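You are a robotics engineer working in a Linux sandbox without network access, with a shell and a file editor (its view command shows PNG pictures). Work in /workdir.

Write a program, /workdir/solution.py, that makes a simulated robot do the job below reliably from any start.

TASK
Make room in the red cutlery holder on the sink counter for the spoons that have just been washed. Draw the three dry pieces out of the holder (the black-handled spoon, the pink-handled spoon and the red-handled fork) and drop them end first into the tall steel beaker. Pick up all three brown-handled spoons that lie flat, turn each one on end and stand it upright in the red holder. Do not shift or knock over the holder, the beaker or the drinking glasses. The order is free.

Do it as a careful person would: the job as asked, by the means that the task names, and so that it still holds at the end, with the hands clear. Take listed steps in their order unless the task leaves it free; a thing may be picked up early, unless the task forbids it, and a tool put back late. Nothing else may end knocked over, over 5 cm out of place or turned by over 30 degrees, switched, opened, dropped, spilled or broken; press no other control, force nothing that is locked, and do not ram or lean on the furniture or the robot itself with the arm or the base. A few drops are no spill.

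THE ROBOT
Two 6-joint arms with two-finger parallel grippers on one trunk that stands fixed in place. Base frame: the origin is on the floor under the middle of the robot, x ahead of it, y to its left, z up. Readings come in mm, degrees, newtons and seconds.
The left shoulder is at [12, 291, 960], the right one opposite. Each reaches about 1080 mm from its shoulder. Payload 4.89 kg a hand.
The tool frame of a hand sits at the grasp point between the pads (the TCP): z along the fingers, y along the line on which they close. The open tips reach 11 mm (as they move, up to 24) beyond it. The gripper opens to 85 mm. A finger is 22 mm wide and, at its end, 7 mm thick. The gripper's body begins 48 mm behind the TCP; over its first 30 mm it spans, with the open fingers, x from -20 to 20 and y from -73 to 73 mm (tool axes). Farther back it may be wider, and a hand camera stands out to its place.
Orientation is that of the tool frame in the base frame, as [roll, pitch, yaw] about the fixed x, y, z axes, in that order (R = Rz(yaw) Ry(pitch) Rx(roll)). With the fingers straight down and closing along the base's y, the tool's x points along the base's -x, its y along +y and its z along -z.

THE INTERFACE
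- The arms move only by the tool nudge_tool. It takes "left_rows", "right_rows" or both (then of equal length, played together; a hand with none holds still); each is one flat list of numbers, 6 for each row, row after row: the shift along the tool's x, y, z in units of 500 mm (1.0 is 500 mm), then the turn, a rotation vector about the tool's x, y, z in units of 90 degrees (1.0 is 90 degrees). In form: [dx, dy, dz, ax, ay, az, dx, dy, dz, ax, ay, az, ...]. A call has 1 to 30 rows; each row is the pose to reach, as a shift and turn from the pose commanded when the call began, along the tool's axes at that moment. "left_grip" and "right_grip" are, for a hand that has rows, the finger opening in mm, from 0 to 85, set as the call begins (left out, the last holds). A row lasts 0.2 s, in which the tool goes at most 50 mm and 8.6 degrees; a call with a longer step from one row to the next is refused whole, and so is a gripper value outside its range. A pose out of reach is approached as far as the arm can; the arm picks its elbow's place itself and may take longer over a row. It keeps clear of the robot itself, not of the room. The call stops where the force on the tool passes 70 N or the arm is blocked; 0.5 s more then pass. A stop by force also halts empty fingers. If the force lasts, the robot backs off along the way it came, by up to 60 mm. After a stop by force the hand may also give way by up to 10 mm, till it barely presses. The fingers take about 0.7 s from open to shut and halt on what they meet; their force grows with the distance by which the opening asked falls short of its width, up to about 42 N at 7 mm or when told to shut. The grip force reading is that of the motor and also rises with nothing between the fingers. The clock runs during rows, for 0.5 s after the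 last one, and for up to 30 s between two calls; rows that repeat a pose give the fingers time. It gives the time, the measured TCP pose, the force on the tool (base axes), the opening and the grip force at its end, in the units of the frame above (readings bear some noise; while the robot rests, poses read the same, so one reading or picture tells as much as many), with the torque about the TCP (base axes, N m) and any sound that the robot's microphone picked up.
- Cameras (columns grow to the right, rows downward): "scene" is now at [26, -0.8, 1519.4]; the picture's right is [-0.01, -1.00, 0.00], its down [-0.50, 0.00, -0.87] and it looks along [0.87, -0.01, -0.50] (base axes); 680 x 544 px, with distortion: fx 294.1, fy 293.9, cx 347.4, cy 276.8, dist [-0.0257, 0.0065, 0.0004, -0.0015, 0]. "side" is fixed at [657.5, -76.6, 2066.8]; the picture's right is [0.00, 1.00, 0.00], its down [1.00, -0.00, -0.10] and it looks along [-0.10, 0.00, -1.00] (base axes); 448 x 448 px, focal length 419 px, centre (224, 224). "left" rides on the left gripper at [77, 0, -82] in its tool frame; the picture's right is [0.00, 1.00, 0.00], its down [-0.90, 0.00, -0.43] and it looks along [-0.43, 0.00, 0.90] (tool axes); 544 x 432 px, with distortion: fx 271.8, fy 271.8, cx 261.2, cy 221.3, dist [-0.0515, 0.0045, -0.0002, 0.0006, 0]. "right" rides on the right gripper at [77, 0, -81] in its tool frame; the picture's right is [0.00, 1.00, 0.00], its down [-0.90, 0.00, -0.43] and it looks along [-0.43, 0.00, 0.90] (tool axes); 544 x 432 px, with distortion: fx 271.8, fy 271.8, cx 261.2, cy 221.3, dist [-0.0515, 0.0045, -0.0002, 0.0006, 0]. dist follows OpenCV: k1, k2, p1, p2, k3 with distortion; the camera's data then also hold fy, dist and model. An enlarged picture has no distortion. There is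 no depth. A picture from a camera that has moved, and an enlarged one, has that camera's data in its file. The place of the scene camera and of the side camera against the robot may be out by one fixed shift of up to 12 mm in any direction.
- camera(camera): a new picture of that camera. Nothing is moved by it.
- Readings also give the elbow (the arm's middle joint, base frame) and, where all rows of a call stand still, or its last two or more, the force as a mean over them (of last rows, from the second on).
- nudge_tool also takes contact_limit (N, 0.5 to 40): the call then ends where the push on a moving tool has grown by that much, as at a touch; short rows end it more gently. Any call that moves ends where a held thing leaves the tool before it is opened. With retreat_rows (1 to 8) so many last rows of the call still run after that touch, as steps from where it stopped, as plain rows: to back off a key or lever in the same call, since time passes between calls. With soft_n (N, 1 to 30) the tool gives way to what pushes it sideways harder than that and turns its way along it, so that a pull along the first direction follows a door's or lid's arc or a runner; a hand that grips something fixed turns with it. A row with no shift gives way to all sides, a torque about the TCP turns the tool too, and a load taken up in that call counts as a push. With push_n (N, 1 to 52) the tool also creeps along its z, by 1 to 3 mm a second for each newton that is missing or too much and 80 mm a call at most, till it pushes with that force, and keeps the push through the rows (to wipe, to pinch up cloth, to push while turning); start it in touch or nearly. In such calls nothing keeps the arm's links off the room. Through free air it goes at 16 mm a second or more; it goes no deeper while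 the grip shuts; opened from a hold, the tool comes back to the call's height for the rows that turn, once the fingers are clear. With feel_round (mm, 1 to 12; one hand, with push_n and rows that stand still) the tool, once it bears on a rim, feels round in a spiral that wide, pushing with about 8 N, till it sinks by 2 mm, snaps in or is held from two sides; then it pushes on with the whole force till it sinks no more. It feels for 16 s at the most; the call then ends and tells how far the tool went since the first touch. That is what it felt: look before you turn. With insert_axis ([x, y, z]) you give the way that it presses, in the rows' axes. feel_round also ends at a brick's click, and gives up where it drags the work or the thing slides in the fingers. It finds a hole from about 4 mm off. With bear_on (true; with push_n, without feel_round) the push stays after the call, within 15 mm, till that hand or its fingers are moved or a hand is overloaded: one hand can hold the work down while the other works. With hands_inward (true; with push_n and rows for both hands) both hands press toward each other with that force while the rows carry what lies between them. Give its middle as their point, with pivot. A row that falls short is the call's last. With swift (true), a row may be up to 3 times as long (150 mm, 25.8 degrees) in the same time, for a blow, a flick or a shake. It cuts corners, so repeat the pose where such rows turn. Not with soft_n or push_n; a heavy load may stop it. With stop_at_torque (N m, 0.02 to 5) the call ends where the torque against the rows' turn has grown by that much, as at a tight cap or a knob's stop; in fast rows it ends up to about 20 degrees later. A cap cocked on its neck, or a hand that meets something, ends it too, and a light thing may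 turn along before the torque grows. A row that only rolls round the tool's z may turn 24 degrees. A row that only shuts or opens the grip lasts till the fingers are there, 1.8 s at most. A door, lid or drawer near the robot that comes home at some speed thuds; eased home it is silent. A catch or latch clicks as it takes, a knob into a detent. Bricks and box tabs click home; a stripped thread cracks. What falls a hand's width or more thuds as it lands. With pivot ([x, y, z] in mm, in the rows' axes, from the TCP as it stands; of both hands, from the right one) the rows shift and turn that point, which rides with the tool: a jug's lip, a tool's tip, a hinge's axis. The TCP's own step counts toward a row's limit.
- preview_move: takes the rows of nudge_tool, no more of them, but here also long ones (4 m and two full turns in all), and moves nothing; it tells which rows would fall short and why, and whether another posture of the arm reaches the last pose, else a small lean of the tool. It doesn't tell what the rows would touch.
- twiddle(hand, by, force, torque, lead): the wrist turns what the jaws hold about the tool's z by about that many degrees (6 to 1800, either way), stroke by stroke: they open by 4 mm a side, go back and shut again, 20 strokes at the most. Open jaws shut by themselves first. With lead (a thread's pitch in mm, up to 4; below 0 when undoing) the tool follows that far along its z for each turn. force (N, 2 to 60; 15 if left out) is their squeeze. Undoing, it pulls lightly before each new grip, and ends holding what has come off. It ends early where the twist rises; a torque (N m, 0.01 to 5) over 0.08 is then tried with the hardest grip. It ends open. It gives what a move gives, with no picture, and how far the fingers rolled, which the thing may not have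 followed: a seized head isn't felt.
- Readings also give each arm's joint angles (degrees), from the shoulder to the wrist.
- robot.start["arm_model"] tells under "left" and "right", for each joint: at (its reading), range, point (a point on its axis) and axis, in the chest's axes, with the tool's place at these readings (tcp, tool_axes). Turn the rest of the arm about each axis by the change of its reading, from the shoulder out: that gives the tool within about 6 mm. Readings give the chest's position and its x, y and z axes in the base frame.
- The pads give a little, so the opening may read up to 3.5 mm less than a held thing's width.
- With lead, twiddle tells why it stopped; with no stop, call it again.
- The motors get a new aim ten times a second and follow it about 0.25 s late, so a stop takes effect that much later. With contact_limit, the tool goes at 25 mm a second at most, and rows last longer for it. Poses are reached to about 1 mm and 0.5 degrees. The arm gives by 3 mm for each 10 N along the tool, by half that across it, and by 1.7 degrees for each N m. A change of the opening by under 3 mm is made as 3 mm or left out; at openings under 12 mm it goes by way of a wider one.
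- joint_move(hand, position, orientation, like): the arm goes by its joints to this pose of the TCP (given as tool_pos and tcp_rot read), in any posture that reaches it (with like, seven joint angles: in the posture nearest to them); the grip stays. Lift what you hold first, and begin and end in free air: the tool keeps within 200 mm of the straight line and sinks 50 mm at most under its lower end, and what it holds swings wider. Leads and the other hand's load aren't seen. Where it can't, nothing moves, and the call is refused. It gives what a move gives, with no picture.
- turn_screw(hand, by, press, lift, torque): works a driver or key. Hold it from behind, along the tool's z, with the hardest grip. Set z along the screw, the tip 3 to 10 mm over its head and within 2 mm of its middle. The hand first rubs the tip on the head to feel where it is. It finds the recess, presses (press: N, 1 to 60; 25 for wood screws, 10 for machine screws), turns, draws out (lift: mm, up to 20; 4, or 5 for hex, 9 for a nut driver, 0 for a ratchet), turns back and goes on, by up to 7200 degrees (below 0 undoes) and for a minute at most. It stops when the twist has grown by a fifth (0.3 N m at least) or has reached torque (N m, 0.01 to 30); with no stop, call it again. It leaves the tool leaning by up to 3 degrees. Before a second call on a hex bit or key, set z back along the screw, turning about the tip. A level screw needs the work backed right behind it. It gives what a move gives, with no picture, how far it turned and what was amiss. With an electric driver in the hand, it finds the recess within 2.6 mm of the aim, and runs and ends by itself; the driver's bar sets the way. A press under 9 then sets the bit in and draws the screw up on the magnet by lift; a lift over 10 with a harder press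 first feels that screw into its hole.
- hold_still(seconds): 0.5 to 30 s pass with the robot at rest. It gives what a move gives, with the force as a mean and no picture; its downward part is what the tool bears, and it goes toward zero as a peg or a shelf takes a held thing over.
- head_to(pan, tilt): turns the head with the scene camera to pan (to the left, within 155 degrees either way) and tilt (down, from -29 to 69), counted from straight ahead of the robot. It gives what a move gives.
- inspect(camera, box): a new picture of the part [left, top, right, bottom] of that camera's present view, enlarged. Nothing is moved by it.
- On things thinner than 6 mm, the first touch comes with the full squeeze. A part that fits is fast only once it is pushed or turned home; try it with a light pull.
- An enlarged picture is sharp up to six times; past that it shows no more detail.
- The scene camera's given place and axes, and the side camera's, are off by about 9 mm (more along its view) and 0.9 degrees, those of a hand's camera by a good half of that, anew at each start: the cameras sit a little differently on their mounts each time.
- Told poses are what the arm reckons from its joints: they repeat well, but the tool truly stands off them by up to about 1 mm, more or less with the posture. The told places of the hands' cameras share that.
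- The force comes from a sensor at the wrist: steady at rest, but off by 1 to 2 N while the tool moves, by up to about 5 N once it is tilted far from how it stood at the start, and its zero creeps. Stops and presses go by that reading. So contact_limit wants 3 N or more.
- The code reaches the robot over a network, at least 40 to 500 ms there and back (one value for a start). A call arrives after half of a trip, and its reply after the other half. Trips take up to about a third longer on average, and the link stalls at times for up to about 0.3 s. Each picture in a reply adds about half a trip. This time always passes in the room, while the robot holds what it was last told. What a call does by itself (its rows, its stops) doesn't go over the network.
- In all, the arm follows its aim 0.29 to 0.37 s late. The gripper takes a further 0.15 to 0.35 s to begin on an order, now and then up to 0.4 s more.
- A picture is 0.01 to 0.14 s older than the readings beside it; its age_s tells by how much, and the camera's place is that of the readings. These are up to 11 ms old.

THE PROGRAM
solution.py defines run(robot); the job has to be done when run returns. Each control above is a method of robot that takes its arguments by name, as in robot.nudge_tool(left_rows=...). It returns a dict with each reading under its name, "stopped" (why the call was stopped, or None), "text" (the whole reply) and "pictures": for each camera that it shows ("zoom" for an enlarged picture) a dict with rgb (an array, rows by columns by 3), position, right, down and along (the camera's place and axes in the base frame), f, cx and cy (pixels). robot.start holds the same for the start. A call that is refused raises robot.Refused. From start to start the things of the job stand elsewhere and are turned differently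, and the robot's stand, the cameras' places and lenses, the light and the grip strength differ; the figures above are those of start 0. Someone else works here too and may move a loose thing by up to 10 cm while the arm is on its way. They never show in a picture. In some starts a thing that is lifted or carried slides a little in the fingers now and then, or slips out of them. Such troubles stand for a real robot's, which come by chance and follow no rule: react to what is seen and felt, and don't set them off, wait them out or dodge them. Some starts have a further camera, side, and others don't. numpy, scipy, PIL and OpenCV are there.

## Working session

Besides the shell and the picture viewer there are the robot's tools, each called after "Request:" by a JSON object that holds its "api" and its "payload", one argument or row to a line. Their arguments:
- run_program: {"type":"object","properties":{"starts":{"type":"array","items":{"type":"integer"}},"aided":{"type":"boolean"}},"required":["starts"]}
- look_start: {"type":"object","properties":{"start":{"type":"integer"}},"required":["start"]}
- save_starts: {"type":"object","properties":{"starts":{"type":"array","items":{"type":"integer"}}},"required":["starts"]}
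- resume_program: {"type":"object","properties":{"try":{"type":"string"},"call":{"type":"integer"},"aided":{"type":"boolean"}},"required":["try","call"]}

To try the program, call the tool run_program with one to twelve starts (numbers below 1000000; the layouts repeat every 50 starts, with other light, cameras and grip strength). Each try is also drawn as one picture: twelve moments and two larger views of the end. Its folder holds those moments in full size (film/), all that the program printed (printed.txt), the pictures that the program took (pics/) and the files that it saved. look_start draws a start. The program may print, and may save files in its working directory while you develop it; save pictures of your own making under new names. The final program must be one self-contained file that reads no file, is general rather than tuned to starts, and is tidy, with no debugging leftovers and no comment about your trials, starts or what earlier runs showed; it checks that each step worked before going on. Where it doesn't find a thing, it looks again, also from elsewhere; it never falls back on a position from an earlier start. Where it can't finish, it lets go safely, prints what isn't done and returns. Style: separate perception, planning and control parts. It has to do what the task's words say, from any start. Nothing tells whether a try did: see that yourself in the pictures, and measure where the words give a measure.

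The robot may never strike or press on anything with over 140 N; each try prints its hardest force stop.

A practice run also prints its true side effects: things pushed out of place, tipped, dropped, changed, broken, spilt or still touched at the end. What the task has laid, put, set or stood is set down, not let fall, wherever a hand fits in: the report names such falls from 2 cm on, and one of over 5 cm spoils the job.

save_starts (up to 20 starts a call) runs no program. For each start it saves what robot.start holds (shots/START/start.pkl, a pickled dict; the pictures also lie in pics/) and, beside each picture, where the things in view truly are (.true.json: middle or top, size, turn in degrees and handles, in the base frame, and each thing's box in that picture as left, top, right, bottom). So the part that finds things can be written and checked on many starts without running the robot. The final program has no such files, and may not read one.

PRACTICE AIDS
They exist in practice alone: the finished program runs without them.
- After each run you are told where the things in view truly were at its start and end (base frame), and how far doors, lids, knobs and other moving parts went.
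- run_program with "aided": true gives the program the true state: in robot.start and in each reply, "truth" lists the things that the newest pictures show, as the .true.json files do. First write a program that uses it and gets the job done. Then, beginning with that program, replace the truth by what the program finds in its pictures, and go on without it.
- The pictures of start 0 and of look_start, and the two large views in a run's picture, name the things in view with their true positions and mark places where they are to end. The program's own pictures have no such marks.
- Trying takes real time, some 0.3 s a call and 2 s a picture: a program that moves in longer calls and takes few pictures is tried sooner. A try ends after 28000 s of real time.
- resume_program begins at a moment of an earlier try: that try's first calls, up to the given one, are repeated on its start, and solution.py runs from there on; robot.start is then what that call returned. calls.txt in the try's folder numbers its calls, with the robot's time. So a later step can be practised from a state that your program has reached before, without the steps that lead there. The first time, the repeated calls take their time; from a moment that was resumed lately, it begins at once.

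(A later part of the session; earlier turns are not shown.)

```bash
cd /workdir && python3 dev/h2.py 032; cat dev/build.sh; wc -l src/*.py; cat src/a_head.py src/b_perc.py
```

```text
#!/bin/bash
# usage: build.sh final | dev [truth names]
cd /workdir
cat src/a_head.py src/b_perc.py src/c_plan.py src/d_ctrl.py > solution.py
if [ "$1" != final ]; then cat dev/wrap.py >> solution.py; fi
python3 -c "import solution"
  145 src/a_head.py
  514 src/b_perc.py
  575 src/c_plan.py
  549 src/d_ctrl.py
 1783 total
"""Move the dry cutlery from the red holder to the beaker; stand the washed spoons in the holder.

Every piece is carried by the sides of its head, so that it goes into its container handle first.
The file has four parts: shared geometry, perception, planning and control. Lengths are in mm and
angles in degrees, in the robot's base frame unless said otherwise.
"""
import heapq
import itertools
import math
from dataclasses import dataclass, field, replace

import cv2
import numpy as np
from scipy.optimize import least_squares
from scipy.spatial.transform import Rotation

# ==================================================================================================
# Shared geometry
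# ==================================================================================================

DRY_PIECES = ("spoon", "spoon", "fork")
WASHED_SPOONS = 3

COUNTER_HEIGHT = 920.0                          # nominal; measured when the cameras are calibrated
WORK_AREA = ((380.0, -620.0), (1020.0, 680.0))  # corners of the area that the arms can serve
HOLDER_HALF = np.array([50.0, 82.0])            # half depth and half width at the rim
HOLDER_HEIGHT = 165.0
HOLDER_WALL = 4.0
HOLDER_FLOOR = 4.0
BEAKER_RADII = (47.7, 52.5)                     # inner and outer edge of the rim
BEAKER_HEIGHT = 150.0
BEAKER_FLOOR = 4.0
TRAY_RADIUS = 125.0
TRAY_HEIGHT = 20.0
GLASS_HEIGHT = 100.0
HALF_LENGTH = 92.5                              # of a piece of cutlery
HALF_THICKNESS = 4.0
HANDLE_WIDTH = 14.0
HEAD_WIDTH = {"spoon": 30.0, "fork": 19.0}      # as the fingers feel it
HEAD_THICKNESS = 5.0
HEAD_MIDDLE = 66.0                              # from the middle of the piece

WIDE_OPEN = 85.0
CAMERA_IN_TOOL = np.array([77.0, 0.0, -82.0])
CAMERA_SLANT = 25.5                             # of a hand camera, towards the fingers
SIGHT_IN_TOOL = Rotation.from_euler("y", -CAMERA_SLANT, degrees=True).apply((0.0, 0.0, 1.0))
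UP = np.array([0.0, 0.0, 1.0])
FINGERS_DOWN = np.diag([1.0, -1.0, -1.0])


def unit(vectors):
    return vectors / np.maximum(np.linalg.norm(vectors, axis=-1, keepdims=True), 1e-9)


def heading(yaw):
    """Level unit vector(s) for the given yaw(s)."""
    angle = np.radians(yaw)
    return np.stack([np.cos(angle), np.sin(angle), np.zeros_like(angle)], -1)


def yaw_axes(yaw):
    """Rotation matrices about the vertical."""
    ahead = heading(yaw)
    return np.stack([ahead, np.cross(UP, ahead), np.broadcast_to(UP, ahead.shape)], -1)


def yaw_of(vector):
    return math.degrees(math.atan2(vector[1], vector[0]))


def wrap(angle):
    return (angle + 180.0) % 360.0 - 180.0


def place(points, origins, axes):
    """Points given in a body's frame, for each of many poses of that body."""
    return origins[:, None, :] + points @ np.swapaxes(axes, 1, 2)


def tool_axes(pose):
    """Tool axes of hand pose(s) [x, y, z, yaw, roll, pitch].

    At zero roll and pitch the fingers point down and the camera stands out towards the yaw.
    Pitch swings the fingers towards the yaw, which brings the camera on top.
    """
    angles = np.asarray(pose)[..., 3:] * (1, 1, -1)
    return Rotation.from_euler("ZXY", angles, degrees=True).as_matrix() @ FINGERS_DOWN


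def hand_pose(position, axes):
    angles = Rotation.from_matrix(axes @ FINGERS_DOWN).as_euler("ZXY", degrees=True)
    return np.concatenate([position, angles * (1, 1, -1)])


def shifted(pose, shift):
    return np.concatenate([pose[:3] + shift, pose[3:]])


def finger_reach(opening):
    """How far the tips reach beyond the TCP; the fingers swing on 57 mm links."""
    return 24.0 - 0.925 * (57.0 - math.sqrt(57.0 ** 2 - (opening / 2 - 5) ** 2))


@dataclass(eq=False)
class Piece:
    """A piece of cutlery. Its axes run towards the head, across the head and through its face."""
    kind: str
    centre: np.ndarray
    axes: np.ndarray
    score: float = 0.0
    washed: bool = False

    @property
    def along(self):
        return self.axes[:, 0]

    def point(self, distance):
        return self.centre + np.multiply.outer(distance, self.along)

    def resembles(self, other):
        """Whether a rough sighting may be of the same piece as the other."""
        return np.linalg.norm(self.centre - other.centre) < 50 and abs(self.along @ other.along) > 0.9

    def into_tool(self, pose):
        axes = tool_axes(pose)
        return replace(self, centre=(self.centre - pose[:3]) @ axes, axes=axes.T @ self.axes)

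    def out_of_tool(self, pose):
        axes = tool_axes(pose)
        return replace(self, centre=pose[:3] + axes @ self.centre, axes=axes @ self.axes)


@dataclass(eq=False)
class Holder:
    """The cutlery holder: the middle of its rim, and the yaw of the divider in it."""
    rim: np.ndarray
    yaw: float

    def local(self, points):
        return (points - self.rim) @ yaw_axes(self.yaw)

    def world(self, points):
        return self.rim + np.asarray(points) @ yaw_axes(self.yaw).T


# ==================================================================================================
# Perception
# ==================================================================================================

class View:
    """A picture with its camera. `mount` corrects the told camera pose: shift, then turn."""

    def __init__(self, picture, mount=(0.0,) * 6):
        told = Rotation.from_matrix(
            np.column_stack([picture["right"], picture["down"], picture["along"]]))
        self.rgb = picture["rgb"]
        self.position = np.asarray(picture["position"], float) + told.apply(mount[:3])
        self.axes = (told * Rotation.from_rotvec(mount[3:6], degrees=True)).as_matrix()
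        self.focal = np.array([picture["f"], picture.get("fy", picture["f"])])
        self.middle = np.array([picture["cx"], picture["cy"]])
        self.distortion = np.asarray(picture.get("dist", np.zeros(5)), float)
        self.size = np.array(self.rgb.shape[1::-1])
        self.clear = np.pad(np.ones(self.size[::-1] - 6, np.uint8), 3)
        self.edge_fields = {}

    def hide(self, corners):
        """Leave what lies behind a convex body out of all matching."""
        hull = cv2.convexHull(np.rint(self.project(corners)).astype(np.int32))
        cv2.fillConvexPoly(self.clear, hull, 0)

    def hide_fingers(self, pose, opening):
        tip, pad = finger_reach(opening), opening / 2
        sections = [(11, pad, pad + 11, tip), (13, pad, pad + 17, tip - 39),
                    (17, pad + 1, pad + 19, tip - 42), (18, pad / 2 + 2, 68, -60)]
        for side, pair in itertools.product((-1, 1), zip(sections, sections[1:])):
            corners = [(x, side * y, z) for half, *span, z in pair for x in (-half, half) for y in span]
            self.hide(pose[:3] + np.array(corners) @ tool_axes(pose).T)

    def project(self, points):
        seen = (points - self.position) @ self.axes
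        flat = np.clip(seen[..., :2] / np.maximum(seen[..., 2:], 1e-3), -2.0, 2.0)
        if self.distortion.any():
            k1, k2, p1, p2, k3 = self.distortion
            x, y = flat[..., 0], flat[..., 1]
            square = x * x + y * y
            gain = 1 + square * (k1 + square * (k2 + square * k3))
            flat = np.stack([x * gain + 2 * p1 * x * y + p2 * (square + 2 * x * x),
                             y * gain + 2 * p2 * x * y + p1 * (square + 2 * y * y)], -1)
        return flat * self.focal + self.middle

    def shows(self, points):
        return sample(self.clear, self.project(points)) > 0

    def on_plane(self, pixels, height):
        flat = ((pixels - self.middle) / self.focal).reshape(-1, 1, 2)
        flat = cv2.undistortPoints(flat, np.eye(3), self.distortion).reshape(-1, 2)
        rays = np.column_stack([flat, np.ones(len(flat))]) @ self.axes.T
        return self.position + rays * (height - self.position[2]) / rays[:, 2:]

    def pixels_per_mm(self, point):
        return self.focal[0] / max((point - self.position) @ self.axes[:, 2], 50.0)

    def colours(self, points):
        return sample(self.rgb, self.project(points)).astype(float)

    def edge_match(self, outline, origins, axes, slack, seen=True):
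        """For each pose, how well edges run along the outline's visible part, within `slack` mm."""
        blur = round(slack * self.pixels_per_mm(origins[0]) * 2) / 2
        if blur not in self.edge_fields:
            edges = edge_field(self.rgb, self.clear, blur)
            self.edge_fields[blur] = np.dstack([edges, self.clear]) * self.clear[..., None]
        pixels = self.project(place(outline[:, :3], origins, axes))
        ahead = self.project(place(outline[:, :3] + outline[:, 3:], origins, axes))
        found = sample(self.edge_fields[blur], pixels)
        match = (found[..., :2] * doubled(unit(ahead - pixels))).sum(-1)
        return (match * seen).mean(1) / (0.8 * (found[..., 2] * seen).mean(1) + 0.2)


def sample(image, pixels):
    """The image's values at the given pixels; zero outside it."""
    columns, rows = np.moveaxis(np.rint(pixels).astype(int), -1, 0)
    inside = (columns >= 0) & (columns < image.shape[1]) & (rows >= 0) & (rows < image.shape[0])
    values = image[rows * inside, columns * inside]
    values[~inside] = 0
    return values


def doubled(directions):
    """Directions with their angle doubled, so that opposite ones become equal."""
    x, y = directions[..., 0], directions[..., 1]
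    return np.stack([x * x - y * y, 2 * x * y], -1)


def edge_field(rgb, mask, blur):
    """Doubled edge direction at each pixel; its length nears 1 wherever an edge is clear."""
    tones = cv2.GaussianBlur(np.log(rgb.astype(np.float32) + 25), (0, 0), 1.0)
    slopes = np.stack([cv2.Sobel(tones, -1, 1, 0), cv2.Sobel(tones, -1, 0, 1)], -1) / 8
    energy = (slopes ** 2).sum((2, 3))
    edges = -doubled(slopes).sum(2) * (mask / (energy + 0.025 ** 2))[..., None]
    return cv2.GaussianBlur(edges, (0, 0), max(blur, 0.5))


def plan_image(views, corner, shape, height, step):
    """The views laid onto a level plane (columns along x, rows along y), and where they reach."""
    rows, columns = np.indices(shape)
    points = np.stack([corner[0] + columns * step, corner[1] + rows * step,
                       np.full(shape, height)], -1)
    image, covered = np.zeros((*shape, 3), np.uint8), np.zeros(shape, bool)
    for view in views:
        pixels = view.project(points).astype(np.float32)
        inside = view.shows(points)
        blur = 0.35 * step * view.pixels_per_mm(points.mean((0, 1)))
        smooth = cv2.GaussianBlur(view.rgb, (0, 0), blur)
        image[inside] = cv2.remap(smooth, pixels, None, cv2.INTER_CUBIC)[inside]
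        covered |= inside
    return image, covered


def climb(score, start, spread, rounds=9, count=200):
    """Maximise a score of many parameter rows near `start` by the cross-entropy method."""
    random = np.random.default_rng(0)
    mean, covariance = np.array(start, float), np.diag(np.square(spread))
    for _ in range(rounds):
        trials = np.vstack([mean, random.multivariate_normal(mean, covariance, count)])
        best = trials[np.argsort(-score(trials))[:count // 12]]
        mean, covariance = best.mean(0), 0.85 * np.cov(best.T) + 0.15 * covariance
    return mean, float(score(mean[None])[0])


# --- Outlines: rows of [point, direction] in the frame of the thing ---

def line(start, end, count):
    start, end = np.array(start, float), np.array(end, float)
    points = start + (np.arange(count)[:, None] + 0.5) / count * (end - start)
    return np.hstack([points, np.tile(unit(end - start), (count, 1))])


def ellipse(middle, half_x, half_y, count):
    spokes = heading(np.arange(count) * 360.0 / count)
    scale = (half_x, half_y, 0.0)
    return np.hstack([spokes * scale + (middle, 0, 0), unit(np.cross(UP, spokes) * scale)])


def bar(start, end, width, count, middle=0.0, height=0.0):
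    """The two long edges of a strip that runs along x."""
    return np.vstack([line((start, y, height), (end, y, height), count)
                      for y in (middle - width / 2, middle + width / 2)])


HANDLE_SIDES = bar(-HALF_LENGTH, 0, HANDLE_WIDTH, 9, height=1.0)
HANDLE_ENDS = np.vstack([line((x, -6, 2), (x, 6, 2), 6) for x in (-HALF_LENGTH, 0)])
HANDLE_CORE = bar(-88, -4, 5, 20, height=3.0)
HANDLE_HALO = np.vstack([bar(-90, 0, 26, 14), bar(-125, -98, 4, 5), bar(6, 25, 16, 2)])
NECK = bar(4, 38, 6, 4, height=2.0)
TINES = (-9.7, -3.25, 3.25, 9.7)
HEADS = {
    "spoon": ellipse(HEAD_MIDDLE, 27.5, 17.7, 28) + (0, 0, 2, 0, 0, 0),
    "fork": np.vstack([*(bar(60, 92, 3.2, 2, y) for y in TINES), bar(39, 56, 23, 3),
                       *(line((93.3, y - 1, 0), (93.3, y + 1, 0), 2) for y in TINES),
                       *(line((38, 4 * side, 0), (38, 11 * side, 0), 3) for side in (-1, 1)),
                       line((57, -11, 0), (57, 11, 0), 6)]),
}
WHOLE = {kind: np.vstack([HANDLE_SIDES, HANDLE_ENDS, NECK, head]) for kind, head in HEADS.items()}
BEAKER_RIM = np.vstack([ellipse(0, radius, radius, 48) for radius in BEAKER_RADII])
TRAY_RIM = ellipse(0, TRAY_RADIUS, TRAY_RADIUS, 96)


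def around(point, reach):
    """A square search area."""
    return point[:2] - reach, point[:2] + reach


def level_poses(parameters, height):
    """Origins and axes for rows of [x, y, yaw, apparent scale]."""
    origins = np.column_stack([parameters[:, :2], np.full(len(parameters), height)])
    return origins, yaw_axes(parameters[:, 2]) * parameters[:, 3, None, None]


def refine_level(view, outline, origin, yaw, play):
    """The best fit of a level outline within a few times `play`, as (score, origin, yaw)."""
    def score(rows, slack):
        doubt = 12 * (rows[:, 3] - 1) ** 2
        return view.edge_match(outline, *level_poses(rows, origin[2]), slack) - doubt

    fit = (*origin[:2], yaw, 1.0)
    fit, _ = climb(lambda rows: score(rows, 1.3), fit, (play, play, 2, 0.025), rounds=4, count=150)
    fit, best = climb(lambda rows: score(rows, 0.5), fit, (1, 1, 1, 0.012), rounds=5, count=120)
    return best, np.append(fit[:2], origin[2]), fit[2]


def clearest(views, points):
    """The view that shows the points most fully and in most detail."""
    return max(views, key=lambda view: view.shows(points).mean() ** 4 * view.pixels_per_mm(points[0]))


def search_level(views, outline, area, height, yaws, count):
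    """The best fits of an outline that lies level in the area, as (score, origin, yaw, view)."""
    step = 1.5
    corner = np.array(area[0])
    shape = tuple(((np.array(area[1]) - corner) / step).astype(int)[::-1])
    image, covered = plan_image(views, corner, shape, height, step)
    edges = edge_field(image, cv2.erode(covered.astype(np.uint8), np.ones((7, 7))), 0.7)
    radius = int(np.linalg.norm(outline[:, :2], axis=1).max() / step) + 2
< truncated lines 356-360 >
... + 1, 2), np.float32)
        np.add.at(kernel, (rows, columns), doubled(outline[:, 3:5] @ turn) / len(outline))
        match = sum(cv2.filter2D(edges[..., k], -1, kernel[..., k], borderType=cv2.BORDER_CONSTANT)
                    for k in range(2))
        best_yaw[match > best] = yaw
        best = np.maximum(best, match)
    fits = []
    for _ in range(count):
        row, column = np.unravel_index(best.argmax(), shape)
        cv2.circle(best, (int(column), int(row)), int(18 / step), -1.0, -1)
        origin = np.append(corner + step * np.array([column, row]), height)
        yaw = best_yaw[row, column]
        view = clearest(views, origin + outline[:, :3] @ yaw_axes(yaw).T)
        fits.append((*refine_level(view, outline, origin, yaw, 2.0), view))
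    return sorted(fits, key=lambda fit: -fit[0])


# --- Calibration of a hand camera ---

def match_patches(first, second, middle, height, reach):
    """Pixels of the same spots of the counter's pattern in two views."""
    corner, shape, half = middle[:2] - (200, 300), (600, 400), 18
    plans, shared = [], np.ones(shape, np.uint8)
    for view in (first, second):
        image, covered = plan_image([view], corner, shape, height, 1.0)
        tones = np.log(image.astype(np.float32).mean(2) + 8)
        plans.append(cv2.GaussianBlur(tones, (0, 0), 1) - cv2.GaussianBlur(tones, (0, 0), 6))
        shared &= covered
    wide = half + reach
    shared = cv2.erode(shared, np.ones((2 * wide + 1, 2 * wide + 1)), borderValue=0)
    pairs = []
    for row, column in np.argwhere(shared[::20, ::20]) * 20:
        likeness = cv2.matchTemplate(
            plans[1][row - wide:row + wide + 1, column - wide:column + wide + 1],
            plans[0][row - half:row + half + 1, column - half:column + half + 1],
            cv2.TM_CCOEFF_NORMED)
        _, peak, _, (x, y) = cv2.minMaxLoc(likeness)
        if peak < 0.8 or not (0 < x < 2 * reach and 0 < y < 2 * reach):
            continue
        before = np.array([likeness[y, x - 1], likeness[y - 1, x]])
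        after = np.array([likeness[y, x + 1], likeness[y + 1, x]])
        bend = before + after - 2 * peak
        if bend.max() < -0.03:
            spot = corner + (column, row)
            shift = np.array([x, y]) - reach + (before - after) / (2 * bend)
            pairs.append([(*spot, height), (*(spot + shift), height)])
    pairs = np.reshape(pairs, (-1, 2, 3))
    return first.project(pairs[:, 0]), second.project(pairs[:, 1])


def calibrate(pictures, middle):
    """The mount correction and counter height at which the pictures agree, or None."""
    spread = np.array([5, 5, 5, 0.5, 0.5, 0.5, 3])

    def mismatch(fit, matches):
        views, height = [View(picture, fit) for picture in pictures], COUNTER_HEIGHT + fit[6]
        return np.concatenate([(views[i].on_plane(a, height) - views[j].on_plane(b, height))[:, :2]
                               for i, j, a, b in matches]).ravel()

    fit = np.zeros(7)
    stages = [(count, 14, 10.0) for count in range(2, len(pictures) + 1)] + [(len(pictures), 4, 1.0)]
    for count, reach, caution in stages:
        views = [View(picture, fit) for picture in pictures]
        matches = [(i, j, *match_patches(views[i], views[j], middle, COUNTER_HEIGHT + fit[6], reach))
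                   for i, j in itertools.combinations(range(count), 2)]
        matches = [match for match in matches if len(match[2]) >= 15]
        if len(matches) < count - 1:
            return None
        fit = least_squares(lambda x, m=matches, c=caution: np.append(mismatch(x, m), c * x / spread),
                            fit, loss="soft_l1", f_scale=0.5 * caution).x
    if np.median(np.abs(mismatch(fit, matches))) > 0.6:
        return None
    return fit[:6], COUNTER_HEIGHT + fit[6]


# --- Containers ---

def holder_outline(eye=None):
    """The edges of the holder's rim and divider; with an eye, those that stand out to it."""
    radius = 15.5
    core = np.append(HOLDER_HALF - radius, 0.0)
    normals = list(heading(np.arange(15.0, 360, 30)))
    points = [core * np.sign(normal) for normal in normals]
    for axis, sign in itertools.product((0, 1), (-1, 1)):
        for share in np.linspace(-0.95, 0.95, 18 - 8 * axis):
            points.append(core * np.where(np.arange(3) == axis, sign, share))
            normals.append(np.eye(3)[axis] * sign)
    points, normals = np.array(points), np.array(normals)
    outer, inner = (np.hstack([points + normals * out - 1.8 * UP, np.cross(UP, normals)])
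                    for out in (radius, radius - HOLDER_WALL))
    if eye is not None:
        facing = ((eye - outer[:, :3]) * normals).sum(1) > 0
        outer, inner = outer[~facing], inner[facing]
    return np.vstack([outer, inner, bar(-40, 44, HOLDER_WALL, 6, height=-5.8)])


def redness(colours):
    return (colours @ (1, -2, 1)) / (colours.sum(-1) + 10)


def sight_holder(view, counter):
    """The holder as its red front shows it from afar, or None."""
    front = 4 - HOLDER_HALF[0]
    face = np.vstack([line((front, -72, z), (front, 72, z), 10) for z in (4, 12, 30, 55)])
    beside = np.vstack([*(line((front - x, -72, 0), (front - x, 72, 0), 10) for x in (6, 18)),
                        *(line((front, y, 0), (front, y, 60), 5) for y in (-95, -83, 83, 95))])
    feet = np.array(list(itertools.product(range(600, 1000, 4), range(-300, 300, 4), [counter])))
    inner, outer = (redness(view.colours(feet[:, None] + part[:, :3])).mean(1)
                    for part in (face, beside))
    best = np.argmax(inner - outer)
    return Holder(feet[best] + HOLDER_HEIGHT * UP, 0.0) if inner[best] > outer[best] + 0.12 else None


def refine_holder(view, holder):
    """The holder's pose near the given one, and how clearly its red rim shows there."""
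    outline = holder_outline(holder.local(view.position))
    score, rim, yaw = refine_level(view, outline, holder.rim, holder.yaw, 3.0)
    holder = Holder(rim, wrap(2 * yaw) / 2)
    inside = holder.world(outline[:, :3] * 0.93)
    red = redness(view.colours(inside[view.shows(inside)])) > 0.12
    return holder, score * red.sum() / max(len(red), 1)


def find_holder(views, area, counter):
    """The holder, or None."""
    fits = search_level(views, holder_outline(), area, counter + HOLDER_HEIGHT,
                        np.arange(-90, 90, 4.0), 6)
    holder, score = max((refine_holder(view, Holder(rim, yaw))
                         for _, rim, yaw, view in fits), key=lambda fit: fit[1])
    return holder if score > 0.35 else None


def beaker_flanks(view, rim):
    """How clearly the upright sides of a beaker show under this rim."""
    sideways = unit(np.cross(UP, view.position - rim)) * np.mean(BEAKER_RADII)
    flanks = np.vstack([line(side * sideways - 10 * UP, side * sideways - BEAKER_HEIGHT * UP, 16)
                        for side in (-1, 1)])
    return view.edge_match(flanks, rim[None], np.eye(3)[None], 1.5)[0]


def find_beaker(views, area, counter):
    """The middle of the beaker's rim, or None."""
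    fits = search_level(views, BEAKER_RIM, area, counter + BEAKER_HEIGHT, [0.0], 8)
    fits = [(score + 0.4 * beaker_flanks(view, rim), rim)
            for score, rim, _, view in fits if score > 0.6]
    return max(fits, key=lambda fit: fit[0], default=(0, None))[1]


def tray_pinkness(view, middle):
    inside, outside = (np.percentile(redness(view.colours(middle + TRAY_RIM[:, :3] * scale)), 60)
                       for scale in (0.9, 1.2))
    return np.clip((inside - outside) / 0.04, 0, 1) * (inside < 0.2)


def find_tray(views, area, counter):
    """The middle of the pink tray that the glasses stand on, or None."""
    fits = search_level(views, TRAY_RIM, area, counter + TRAY_HEIGHT, [0.0], 16)
    fits = [(score * tray_pinkness(view, middle), middle) for score, middle, _, view in fits]
    score, middle = max(fits, key=lambda fit: fit[0])
    return middle if score > 0.2 else None


# --- Cutlery ---

def part_tones(view, piece, part):
    points = piece.centre + part[:, :3] @ piece.axes.T
    return np.log(view.colours(points[view.shows(points)]) + 8)


def handle_solidity(view, piece):
    """How much the handle looks like a plain bar that differs from its surroundings."""
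    inner, outer = (part_tones(view, piece, part) for part in (HANDLE_CORE, HANDLE_HALO))
    if min(len(inner), len(outer)) < 12:
        return 0.0
    usual = np.median(inner, axis=0)
    plain, unlike = (np.linalg.norm(tones - usual, axis=1) for tones in (inner, outer))
    return (unlike[:, None] > plain + 0.12).mean()


def has_brown_handle(view, piece):
    """Brown is much redder than black, in any light, and has less blue in it than pink."""
    colours = view.colours(piece.centre + HANDLE_CORE[:, :3] @ piece.axes.T)
    red, green, blue = np.log(np.median(colours, axis=0) + 8)
    return bool(red > blue + 0.31 and green > blue + 0.03)


def find_lying(views, area, counter, kinds, least_score):
    """The pieces of the given kinds that lie flat in the area, the clearest first."""
    candidates = []
    for kind in kinds:
        for score, centre, yaw, view in search_level(
                views, WHOLE[kind], area, counter + HALF_THICKNESS + 1, np.arange(0, 360, 3.0), 10):
            piece = Piece(kind, centre, yaw_axes(yaw), washed=kind == "spoon")
            candidates.append(replace(piece, score=score * handle_solidity(view, piece)))
    return distinct(candidates, least_score, overlap)


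def overlap(piece, other):
    stations = np.linspace(-70, 70, 8)
    gaps = np.linalg.norm(piece.point(stations)[:, None] - other.point(stations), axis=-1)
    return (gaps.min(1) < 16).mean() > 0.2


def same_head(piece, other):
    gap = math.dist(piece.point(HEAD_MIDDLE), other.point(HEAD_MIDDLE))
    return piece.kind == other.kind and gap < 22


def distinct(pieces, least_score, coincide):
    """The clear pieces, less those that are only a poorer fit to the same thing."""
    kept = []
    for piece in sorted(pieces, key=lambda p: -p.score):
        if piece.score > least_score and not any(coincide(piece, other) for other in kept):
            kept.append(piece)
    return kept


def standing_poses(rows, holder):
    """Origins and axes for rows of [head x, head y, foot x, foot y, spin] in the holder's frame."""
    lean = (rows[:, :2] - rows[:, 2:4]) / (HALF_LENGTH + HEAD_MIDDLE)
    along = unit(np.column_stack([lean, np.sqrt(np.maximum(1 - (lean ** 2).sum(1), 0.1))]))
    across = unit(np.cross(along, heading(rows[:, 4])))
    feet = np.column_stack([rows[:, 2:4], np.full(len(rows), HOLDER_FLOOR + 1 - HOLDER_HEIGHT)])
    axes = np.stack([along, across, np.cross(along, across)], -1)
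    return holder.world(feet + along * HALF_LENGTH), yaw_axes(holder.yaw) @ axes


def in_sight(points, eye):
    """Which points the holder's walls and divider leave in plain sight; all in the holder's frame."""
    def crossing(height):
        return eye[:2] + (points - eye)[..., :2] * (eye[2] - height) / (eye[2] - points[..., 2:])

    at_rim, at_divider = crossing(0.0), crossing(-HOLDER_WALL)[..., 1]
    return (((points[..., 2] > 0) | (np.abs(at_rim) < HOLDER_HALF - HOLDER_WALL).all(-1))
            & ((points[..., 2] > -HOLDER_WALL) | (at_divider * points[..., 1] > 0))
            & (np.abs(at_divider) > HOLDER_WALL / 2 + 1.5))


def standing_score(rows, outline, views, holder, slack):
    """Edge match of the part of each posed outline that is in sight."""
    origins, axes = standing_poses(rows, holder)
    points = holder.local(place(outline[:, :3], origins, axes))
    inner = HOLDER_HALF - HOLDER_WALL
    total, weight = 0.0, 0.0
    for view in views:
        seen = in_sight(points, holder.local(view.position))
        sight = unit(view.position - origins - HEAD_MIDDLE * axes[:, :, 0])
        facing = np.abs((sight * axes[:, :, 2]).sum(1))
        total += facing * view.edge_match(outline, origins, axes, slack, seen)
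        weight += facing
    trespass = (np.maximum(np.abs(rows[:, 2:4]) - inner, 0).sum(1)
                + np.maximum(-rows[:, 3] * np.sign(rows[:, 1]), 0))
    return total / np.maximum(weight, 0.9) - 0.01 * trespass


def find_standing(views, holder, kinds, least_score=0.5):
    """The pieces that stand head up in the holder, from two or more views, the clearest first."""
    random = np.random.default_rng(0)
    depth, width = HOLDER_HALF - HOLDER_WALL
    rows = random.uniform((-depth, 4, -depth, 4, -90), (depth, width, depth, width, 90), (60000, 5))
    rows[::2] *= (1, -1, 1, -1, 1)
    candidates = []
    for kind in sorted(set(kinds)):
        outline = np.vstack([HEADS[kind], NECK])
        rough = np.concatenate([standing_score(part, HEADS[kind][::2], views, holder, 1.5)
                                for part in np.split(rows, 10)])
        for _ in range(12):
            fit = rows[rough.argmax()]
            rough[np.linalg.norm(rows[:, :2] - fit[:2], axis=1) < 5.5] = -1
            for slack, spread in ((1.2, (3, 3, 18, 18, 20)), (0.4, (1.5, 2.5, 8, 8, 10))):
                fit, score = climb(
                    lambda trials, o=outline, s=slack: standing_score(trials, o, views, holder, s),
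                    fit, spread, count=300)
            origins, axes = standing_poses(fit[None], holder)
            candidates.append(Piece(kind, origins[0], axes[0], score))

    def in_line(*pair):
        heads = np.array([piece.point(HEAD_MIDDLE) for piece in pair])
        gaps = [math.dist(*view.project(heads)) / view.pixels_per_mm(heads[0]) for view in views]
        return np.mean(gaps) < 15

    return distinct(candidates, least_score, in_line)[:len(kinds)]


def find_held(view, piece, pivot):
    """Where a held piece really is, or None. It may have slid, and swung about `pivot`.

    A piece that points at the camera shows only once it has swung away.
    """
    spread = np.array([6.0, 7.0, 1.2, 6.0, 0.5, 2.0])   # turn about and shift along its axes

    def poses(rows):
        turns = Rotation.from_rotvec(rows[:, :3] @ piece.axes.T, degrees=True).as_matrix()
        arms = piece.centre - pivot + rows[:, 3:] @ piece.axes.T
        return pivot + np.einsum("nij,nj->ni", turns, arms), turns @ piece.axes

    def score(rows, slack):
        origins, axes = poses(rows)
        facing = np.minimum(np.abs(((view.position - origins) * axes[:, :, 2]).sum(1)) / 22, 1)
        doubt = 0.004 * ((rows / spread) ** 2).sum(1)
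        return facing * view.edge_match(WHOLE[piece.kind], origins, axes, slack) - doubt

    rows = np.random.default_rng(0).normal(size=(12000, 6)) * spread
    rows[::3, 1] *= 2.5
    fit, quality = max((climb(lambda trials: score(trials, 0.4), start, spread / 3)
                        for start in rows[np.argsort(-score(rows, 0.8))[:4]]), key=lambda fit: fit[1])
    if quality < 0.37:
        return piece if abs((view.position - piece.centre) @ piece.axes[:, 2]) < 18 else None
    origins, axes = poses(fit[None])
    return replace(piece, centre=origins[0], axes=axes[0], score=quality)
```

```bash
cd /workdir && sed -n 1,300p src/c_plan.py
```

```text
# ==================================================================================================
# Planning
# ==================================================================================================

PAD_HALF_WIDTH = 11.0
PINCH_POINT = np.array([0.0, 0.0, 18.0])    # where a piece sits between the pads
ROUTE_MARGIN = 15.0                         # clearance on the way
CLOSE_MARGIN = 4.0                          # clearance of all but the fingers while they are at work
HOVER = 45.0                                # from where the fingers come down on a lying piece
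STANDING_HEIGHT = 191.0                     # that cutlery in a container reaches above the counter
CARRY_HEIGHT = 197.0                        # of a carried piece's foot above the counter
HAND_BODY = np.array([                      # spheres [x, y, z, radius] in the tool frame
    [78, 0, -88, 24], [81, 0, -105, 28], [50, 0, -118, 16], [-44, 0, -108, 26],
    [0, 0, -80, 28], [0, 48, -75, 27], [0, -48, -75, 27],
    [0, 0, -125, 42], [0, 0, -165, 42], [0, 0, -205, 44], [0, 0, -242, 48], [0, 0, -270, 48]], float)
FINGER_PARTS = np.array([                   # boxes: tool x, out from the pad, back from the tip
    ((-11, 0, 0), (11, 7, 38)), ((-11, 0, 4), (11, 13.5, 38)),
    ((-17, 0, 33), (17, 19, 50)), ((-19, -45, 46), (19, 50, 100))])

# The sink counter, as pairs of corners measured from the foot of the holder.
FAR = 5000.0
WORKTOP = np.array([(-300.0, -570.0), (130.0, 500.0)])
FLAT_PARTS = np.array([((-280, -540), (110, 55)),           # tiles
                       ((-205, 125), (110, 470))])          # drainboard, inside its raised edge
FITTINGS = np.array([((120, -FAR, -FAR), (FAR, FAR, 70)),   # sponge dish
                     ((145, -FAR, -FAR), (FAR, FAR, 255)),  # bottle
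                     ((230, -FAR, -FAR), (FAR, FAR, FAR)),  # wall
                     ((-100, 600, -FAR), (FAR, FAR, 450)),  # tap
                     ((-FAR, -FAR, -FAR), (FAR, -570, 230))])   # ledge


def finger_spheres(opening, load=None):
    """Spheres around the fingers and around the piece they hold, in the tool frame."""
    tip = finger_reach(opening)
    spheres = [[0, side * (opening / 2 + out), tip - back, radius] for side in (-1, 1)
               for out, back, radius in ((2, 9, 13), (5, 26, 13), (12, 48, 18))]
    if load:
        spheres += [[*point, 10] for point in load.point(np.linspace(-85, 85, 10))]
    return np.array(spheres, float)


def box_distance(points, low, high):
    outside = np.maximum(np.subtract(low, points), np.subtract(points, high))
    return np.linalg.norm(np.maximum(outside, 0), axis=-1) + np.minimum(outside.max(-1), 0)


def column_distance(points, middle, radius, bottom, top):
    spread = np.linalg.norm(points[..., :2] - middle[:2], axis=-1)
    return box_distance(np.stack([spread, points[..., 2]], -1), (-radius, bottom), (radius, top))


def rest_pose(side):
    return np.array([350.0, side * 440.0, 1310.0, 180.0, 0.0, 0.0])


@dataclass
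class Scene:
    """What is known of the counter and the things on it."""
    counter: float = COUNTER_HEIGHT
    origin: np.ndarray = None                   # where the holder was first found
    holder: Holder = None
    beaker: np.ndarray = None                   # the middle of its rim
    tray: np.ndarray = None
    lying: list = field(default_factory=list)
    stood: list = field(default_factory=list)   # feet of the washed spoons, in the holder's frame
    dry: list = field(default_factory=lambda: list(DRY_PIECES))     # not yet in the beaker
    holder_emptied: bool = False                # no dry piece is left in it, although some are missing
    dropped: list = field(default_factory=list)     # pieces that slipped out in the open

    def note_delivered(self, piece):
        if piece.washed:
            self.stood.append(self.holder.local(piece.point(-HALF_LENGTH)))
        elif self.dry:
            self.dry.remove(piece.kind if piece.kind in self.dry else self.dry[0])

    def note_fallen(self, piece):
        """Work out where a piece went that left the fingers short of its goal."""
        foot = piece.point(-HALF_LENGTH)
        in_holder = (np.abs(self.holder.local(foot)[:2]) < HOLDER_HALF - 10).all()
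        in_beaker = np.linalg.norm((foot - self.beaker)[:2]) < BEAKER_RADII[0] - 10
        if foot[2] > self.beaker[2] - 30 or not (in_holder or in_beaker):
            self.dropped.append(piece)
        if in_holder if piece.washed else in_beaker:
            self.note_delivered(piece)
        elif not (in_holder or in_beaker):
            centre = np.append(piece.centre[:2], self.counter + HALF_THICKNESS)
            self.lying.append(replace(piece, centre=centre, axes=yaw_axes(yaw_of(piece.along))))

    def dry_strays(self):
        """The kinds of the dry pieces that may have come to lie on the counter."""
        missing = self.dry if self.holder_emptied else []
        return {*missing, *(piece.kind for piece in self.dropped if not piece.washed)}

    def undone(self):
        """What is left of the job, in words."""
        return ([f"a dry {kind} is not in the beaker" for kind in self.dry]
                + ["a washed spoon is not in the holder"] * (WASHED_SPOONS - len(self.stood)))

    def distance(self, points):
        """Distance from each point to the nearest obstacle."""
        local = points - (*self.origin, self.counter)
        overhang = (*(HOLDER_HALF + 3), STANDING_HEIGHT - HOLDER_HEIGHT)
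        distances = [local[..., 2], *(box_distance(local, *box) for box in FITTINGS),
                     box_distance(self.holder.local(points), (*-HOLDER_HALF - 3, -FAR), overhang)]
        for middle, radius, height in ((self.beaker, BEAKER_RADII[1] + 6, STANDING_HEIGHT),
                                       (self.tray, TRAY_RADIUS, TRAY_HEIGHT),
                                       (self.tray, TRAY_RADIUS - 15, GLASS_HEIGHT)):
            if middle is not None:
                distances.append(column_distance(points, middle, radius, 0, self.counter + height))
        return np.min(distances, 0)

    def is_flat(self, points):
        local = points[:, :2] - self.origin
        return any(((low <= local) & (local <= high)).all() for low, high in FLAT_PARTS)

    def risk(self, piece):
        """A rough chance that the piece, if it fell, would end on the floor or among the glasses."""
        inward, _, height = piece.centre - (*(self.origin + WORKTOP[0]), self.counter)
        safety = min(inward - 20, math.dist(piece.centre[:2], self.tray[:2]) - TRAY_RADIUS / 2)
        return 0.5 - 0.5 * math.tanh((safety - 0.7 * height) / (20 + abs(height) / 2))

    def spots(self, step, height):
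        """A grid of points over the worktop."""
        counts = np.ceil(np.ptp(WORKTOP, axis=0) / step).astype(int)
        shares = (np.array(list(np.ndindex(*counts))) + 0.5) / counts
        corner = self.origin + WORKTOP[0]
        return [np.append(corner + share * np.ptp(WORKTOP, axis=0), self.counter + height)
                for share in shares]


class Arm:
    """Reach, joint limits and collision-free routes of one arm, with its elbow up."""

    def __init__(self, model, chest, side, scene):
        base, shoulder, _, elbow, wrist, bend, flange = np.array(model["point"]) + chest
        hinge, bend_axis, tool_axis = np.array(model["axis"])[[1, 5, 6]]
        self.side, self.scene, self.base, self.ranges = side, scene, base, model["range"]
        self.upper = np.linalg.norm(np.cross(elbow - shoulder, hinge))
        self.fore = np.linalg.norm(np.cross(wrist - elbow, hinge))
        self.offset = (bend - base) @ hinge
        self.crank = abs((flange - bend) @ bend_axis)
        self.tool = abs((np.add(model["tcp"], chest) - bend) @ tool_axis)

    def solve(self, poses):
        """Per pose: is it in reach, the arm's azimuth, the last joint, spheres around the links."""
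        axes = tool_axes(poses)
        fingers = axes[:, :, 2]
        centre = poses[:, :3] - self.tool * fingers
        out = centre - self.base
        radius = np.maximum(np.linalg.norm(out[:, :2], axis=1), abs(self.offset) + 1)
        azimuth = np.degrees(np.arctan2(out[:, 1], out[:, 0]) - np.arcsin(self.offset / radius))
        radial, hinge = heading(azimuth), heading(azimuth + 90)
        crank = unit(np.cross(fingers, hinge))
        bend = centre - self.crank * crank
        wrist = bend - self.offset * hinge
        span = np.linalg.norm(wrist - self.base, axis=1)
        forward = ((wrist - self.base) * radial).sum(1)
        rise = np.arctan2(wrist[:, 2] - self.base[2], forward) + np.arccos(np.clip(
            (self.upper ** 2 + span ** 2 - self.fore ** 2) / (2 * self.upper * span), -1, 1))
        elbow = self.base + self.upper * (np.cos(rise)[:, None] * radial + np.sin(rise)[:, None] * UP)
        flexion = np.degrees(np.arccos(np.clip(
            (span ** 2 - self.upper ** 2 - self.fore ** 2) / (2 * self.upper * self.fore), -1, 1)))
        nod = 90 + flexion + np.degrees(np.arctan2(crank[:, 2], (crank * radial).sum(1)) - rise)
        roll = np.degrees(np.arctan2((crank * axes[:, :, 1]).sum(1), -(crank * axes[:, :, 0]).sum(1)))
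        fold = self.side * (fingers * hinge).sum(1)
        fine = ((flexion > 22) & (flexion < self.ranges[3][1] - 18) & (forward > 120)
                & (nod > self.ranges[4][0] + 5) & (nod < self.ranges[4][1] - 5)
                & (fold > -0.88) & (fold < 0.8) & (np.abs(roll) < self.ranges[6][1] - 3)
                & (centre[:, 0] > 200) & (self.side * azimuth > -55))
        links = [(elbow + share * (wrist - elbow), 46) for share in np.linspace(0.15, 1, 8)]
        links += [(elbow + share * self.offset * hinge, 68) for share in (0, 0.6, 1.1)]
        links += [(wrist + share * (bend - wrist), 48) for share in (-0.2, 0.5, 1)]
        links += [(bend + share * (centre - bend), 48) for share in (-0.25, 0.5)]
        spheres = np.stack([np.column_stack([at, np.full(len(at), size)]) for at, size in links], 1)
        return fine, azimuth, roll, spheres

    def clearance(self, poses, fingers=None):
        """Free space around the arm along a run of poses; -inf from where it can't follow them."""
        fine, _, roll, links = self.solve(poses)
        fine[1:] &= np.abs(np.diff(roll)) < 90
        parts = HAND_BODY if fingers is None else np.vstack([HAND_BODY, fingers])
        points = np.hstack([links[..., :3], place(parts[:, :3], poses[:, :3], tool_axes(poses))])
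        resting = rest_pose(-self.side)
        distance = np.minimum(self.scene.distance(points),
                              column_distance(points, resting, 170, resting[2] - 20, FAR))
        return np.where(fine, (distance - np.append(links[0, :, 3], parts[:, 3])).min(1), -np.inf)

    def can_pass(self, start, goal):
        """Whether the arm and the hand's body have room on a straight working move."""
        return self.clearance(between(start, nearest_turn(goal, start), 20, 5)).min() > CLOSE_MARGIN

    def can_wait(self, pose, fingers):
        return self.clearance(pose[None], fingers)[0] > ROUTE_MARGIN

    def unwound(self, pose):
        """The pose with its yaw counted from the wrist's stop, which faces away from the shoulder."""
        azimuth = self.solve(pose[None])[1][0]
        return np.array([*pose[:3], azimuth + (pose[3] - azimuth) % 360, *pose[4:]])

    def route(self, start, goal, fingers, load=None):
        """Corner poses of a short free way through a small roadmap, or None.

        A load is kept low and over the free counter, as far as that takes no long detour.
        """
        start, goal = self.unwound(start), self.unwound(goal)
        spots = [start[:2], goal[:2], *((self.scene.origin[0] - ahead, self.side * y)
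                                        for ahead in (220, 150) for y in (0, 160, 320))]
        heights = [start[2], goal[2], *(self.scene.counter + np.array([100, 150, 270, 380, 440]))]
        turns = [start[3:], goal[3:], (start[3], 0, 0), (goal[3], 0, 0)]
        vias = [self.unwound(np.array([*spot, height, *turn]))
                for spot, height, turn in itertools.product(spots, heights, turns)]
        nodes = [start, goal] + [via for via in vias if self.can_wait(via, fingers)]
        room = [min(ROUTE_MARGIN, self.clearance(node[None], fingers)[0] - 2) for node in nodes]
        if room[1] < -ROUTE_MARGIN:
            return None
        weights = [0.5 + (2 * self.scene.risk(load.out_of_tool(node)) if load else 0) for node in nodes]
        queue, reached = [(0.0, 0.0, (0,))], set()
        while queue:
            _, cost, path = heapq.heappop(queue)
            here = path[-1]
            if here in reached:
                continue
            if len(path) > 1:
                way = between(nodes[path[-2]], nodes[here], 15, 4)
                needed = max(min(room[here], room[path[-2]]), -ROUTE_MARGIN)
                if self.clearance(way, fingers)[1:].min() < needed:
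                    continue
            if here == 1:
                return [nodes[k] for k in path]
            reached.add(here)
            for k in set(range(len(nodes))) - reached:
                total = cost + effort(nodes[here], nodes[k]) * (weights[here] + weights[k]) + 30
                heapq.heappush(queue, (total + effort(nodes[k], goal), total, path + (k,)))
        return None


def effort(start, goal):
    return float(np.linalg.norm((goal - start) * (1, 1, 1, 3, 3, 3)))


def nearest_turn(pose, reference):
    return np.concatenate([pose[:3], reference[3:] + wrap(pose[3:] - reference[3:])])


def between(start, goal, step, turn):
    """Evenly spaced poses from start to goal, both included."""
    change = goal - start
    count = max(np.linalg.norm(change[:3]) / step, np.linalg.norm(change[3:]) / turn, 1)
    return np.linspace(start, goal, math.ceil(count) + 1)


def pose_with(tool_point, point, turn):
    """The pose with the given angles that brings a point of the tool to a point of the room."""
    pose = np.array([0.0, 0.0, 0.0, *turn])
    return shifted(pose, point - tool_axes(pose) @ tool_point)


def cheapest_first(options):
    return [option for _, option in sorted(options, key=lambda pair: pair[0])]


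def way_out(arm, pose, fingers):
    """The nearest pose above, or else above and behind, where the arm is clear of everything."""
    directions = (UP, UP - 0.5 * heading(pose[3]), UP + 0.5 * unit((arm.base - pose[:3]) * (1, 1, 0)))
    poses = (shifted(pose, rise * direction) for direction in directions for rise in range(0, 260, 20))
    return next((way for way in poses if arm.can_wait(way, fingers)), pose)


# --- Where to look from ---

def overhead_views(arm, target, current, load, fingers):
    """Poses from which the hand's camera looks down on a target, the handiest first."""
    options = []
    for yaw, pitch, distance in itertools.product(range(0, 360, 30), (25, 5, 45), (230, 290, 360)):
        aim = CAMERA_IN_TOOL + distance * SIGHT_IN_TOOL + (0.12 * distance, 0, 0)
        if load:
            aim[0] += 0.3 * distance
        pose = pose_with(aim, target, (yaw, 0, pitch))
        if arm.can_wait(pose, fingers):
            cost = effort(arm.unwound(current), arm.unwound(pose)) + 8 * distance + 20 * abs(pitch - 25)
            if load:
                cost += 700 * arm.scene.risk(load.out_of_tool(pose))
            options.append((cost, pose))
    return cheapest_first(options)


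def holder_views(arm, elevation, bearing, current, fingers):
    """Poses from which the hand's camera looks into the holder, the handiest first."""
    holder, slope, options = arm.scene.holder, math.radians(elevation), []
    distances, dips, skews = (175, 210, 260, 330), range(-17, 26, 7), range(-18, 19, 6)
    for distance, dip, skew in itertools.product(distances, dips, skews):
        eye = holder.rim + distance * (math.sin(slope) * UP
                                       - math.cos(slope) * heading(holder.yaw + bearing))
        pitch = 90 + CAMERA_SLANT - elevation - dip
        pose = pose_with(CAMERA_IN_TOOL, eye, (holder.yaw + bearing + skew, 0, pitch))
        if arm.can_wait(pose, fingers):
            cost = 8 * abs(distance - 210) + 10 * abs(skew) + 15 * abs(dip - 18)
            options.append((cost + effort(arm.unwound(current), arm.unwound(pose)), pose))
    return cheapest_first(options)
```

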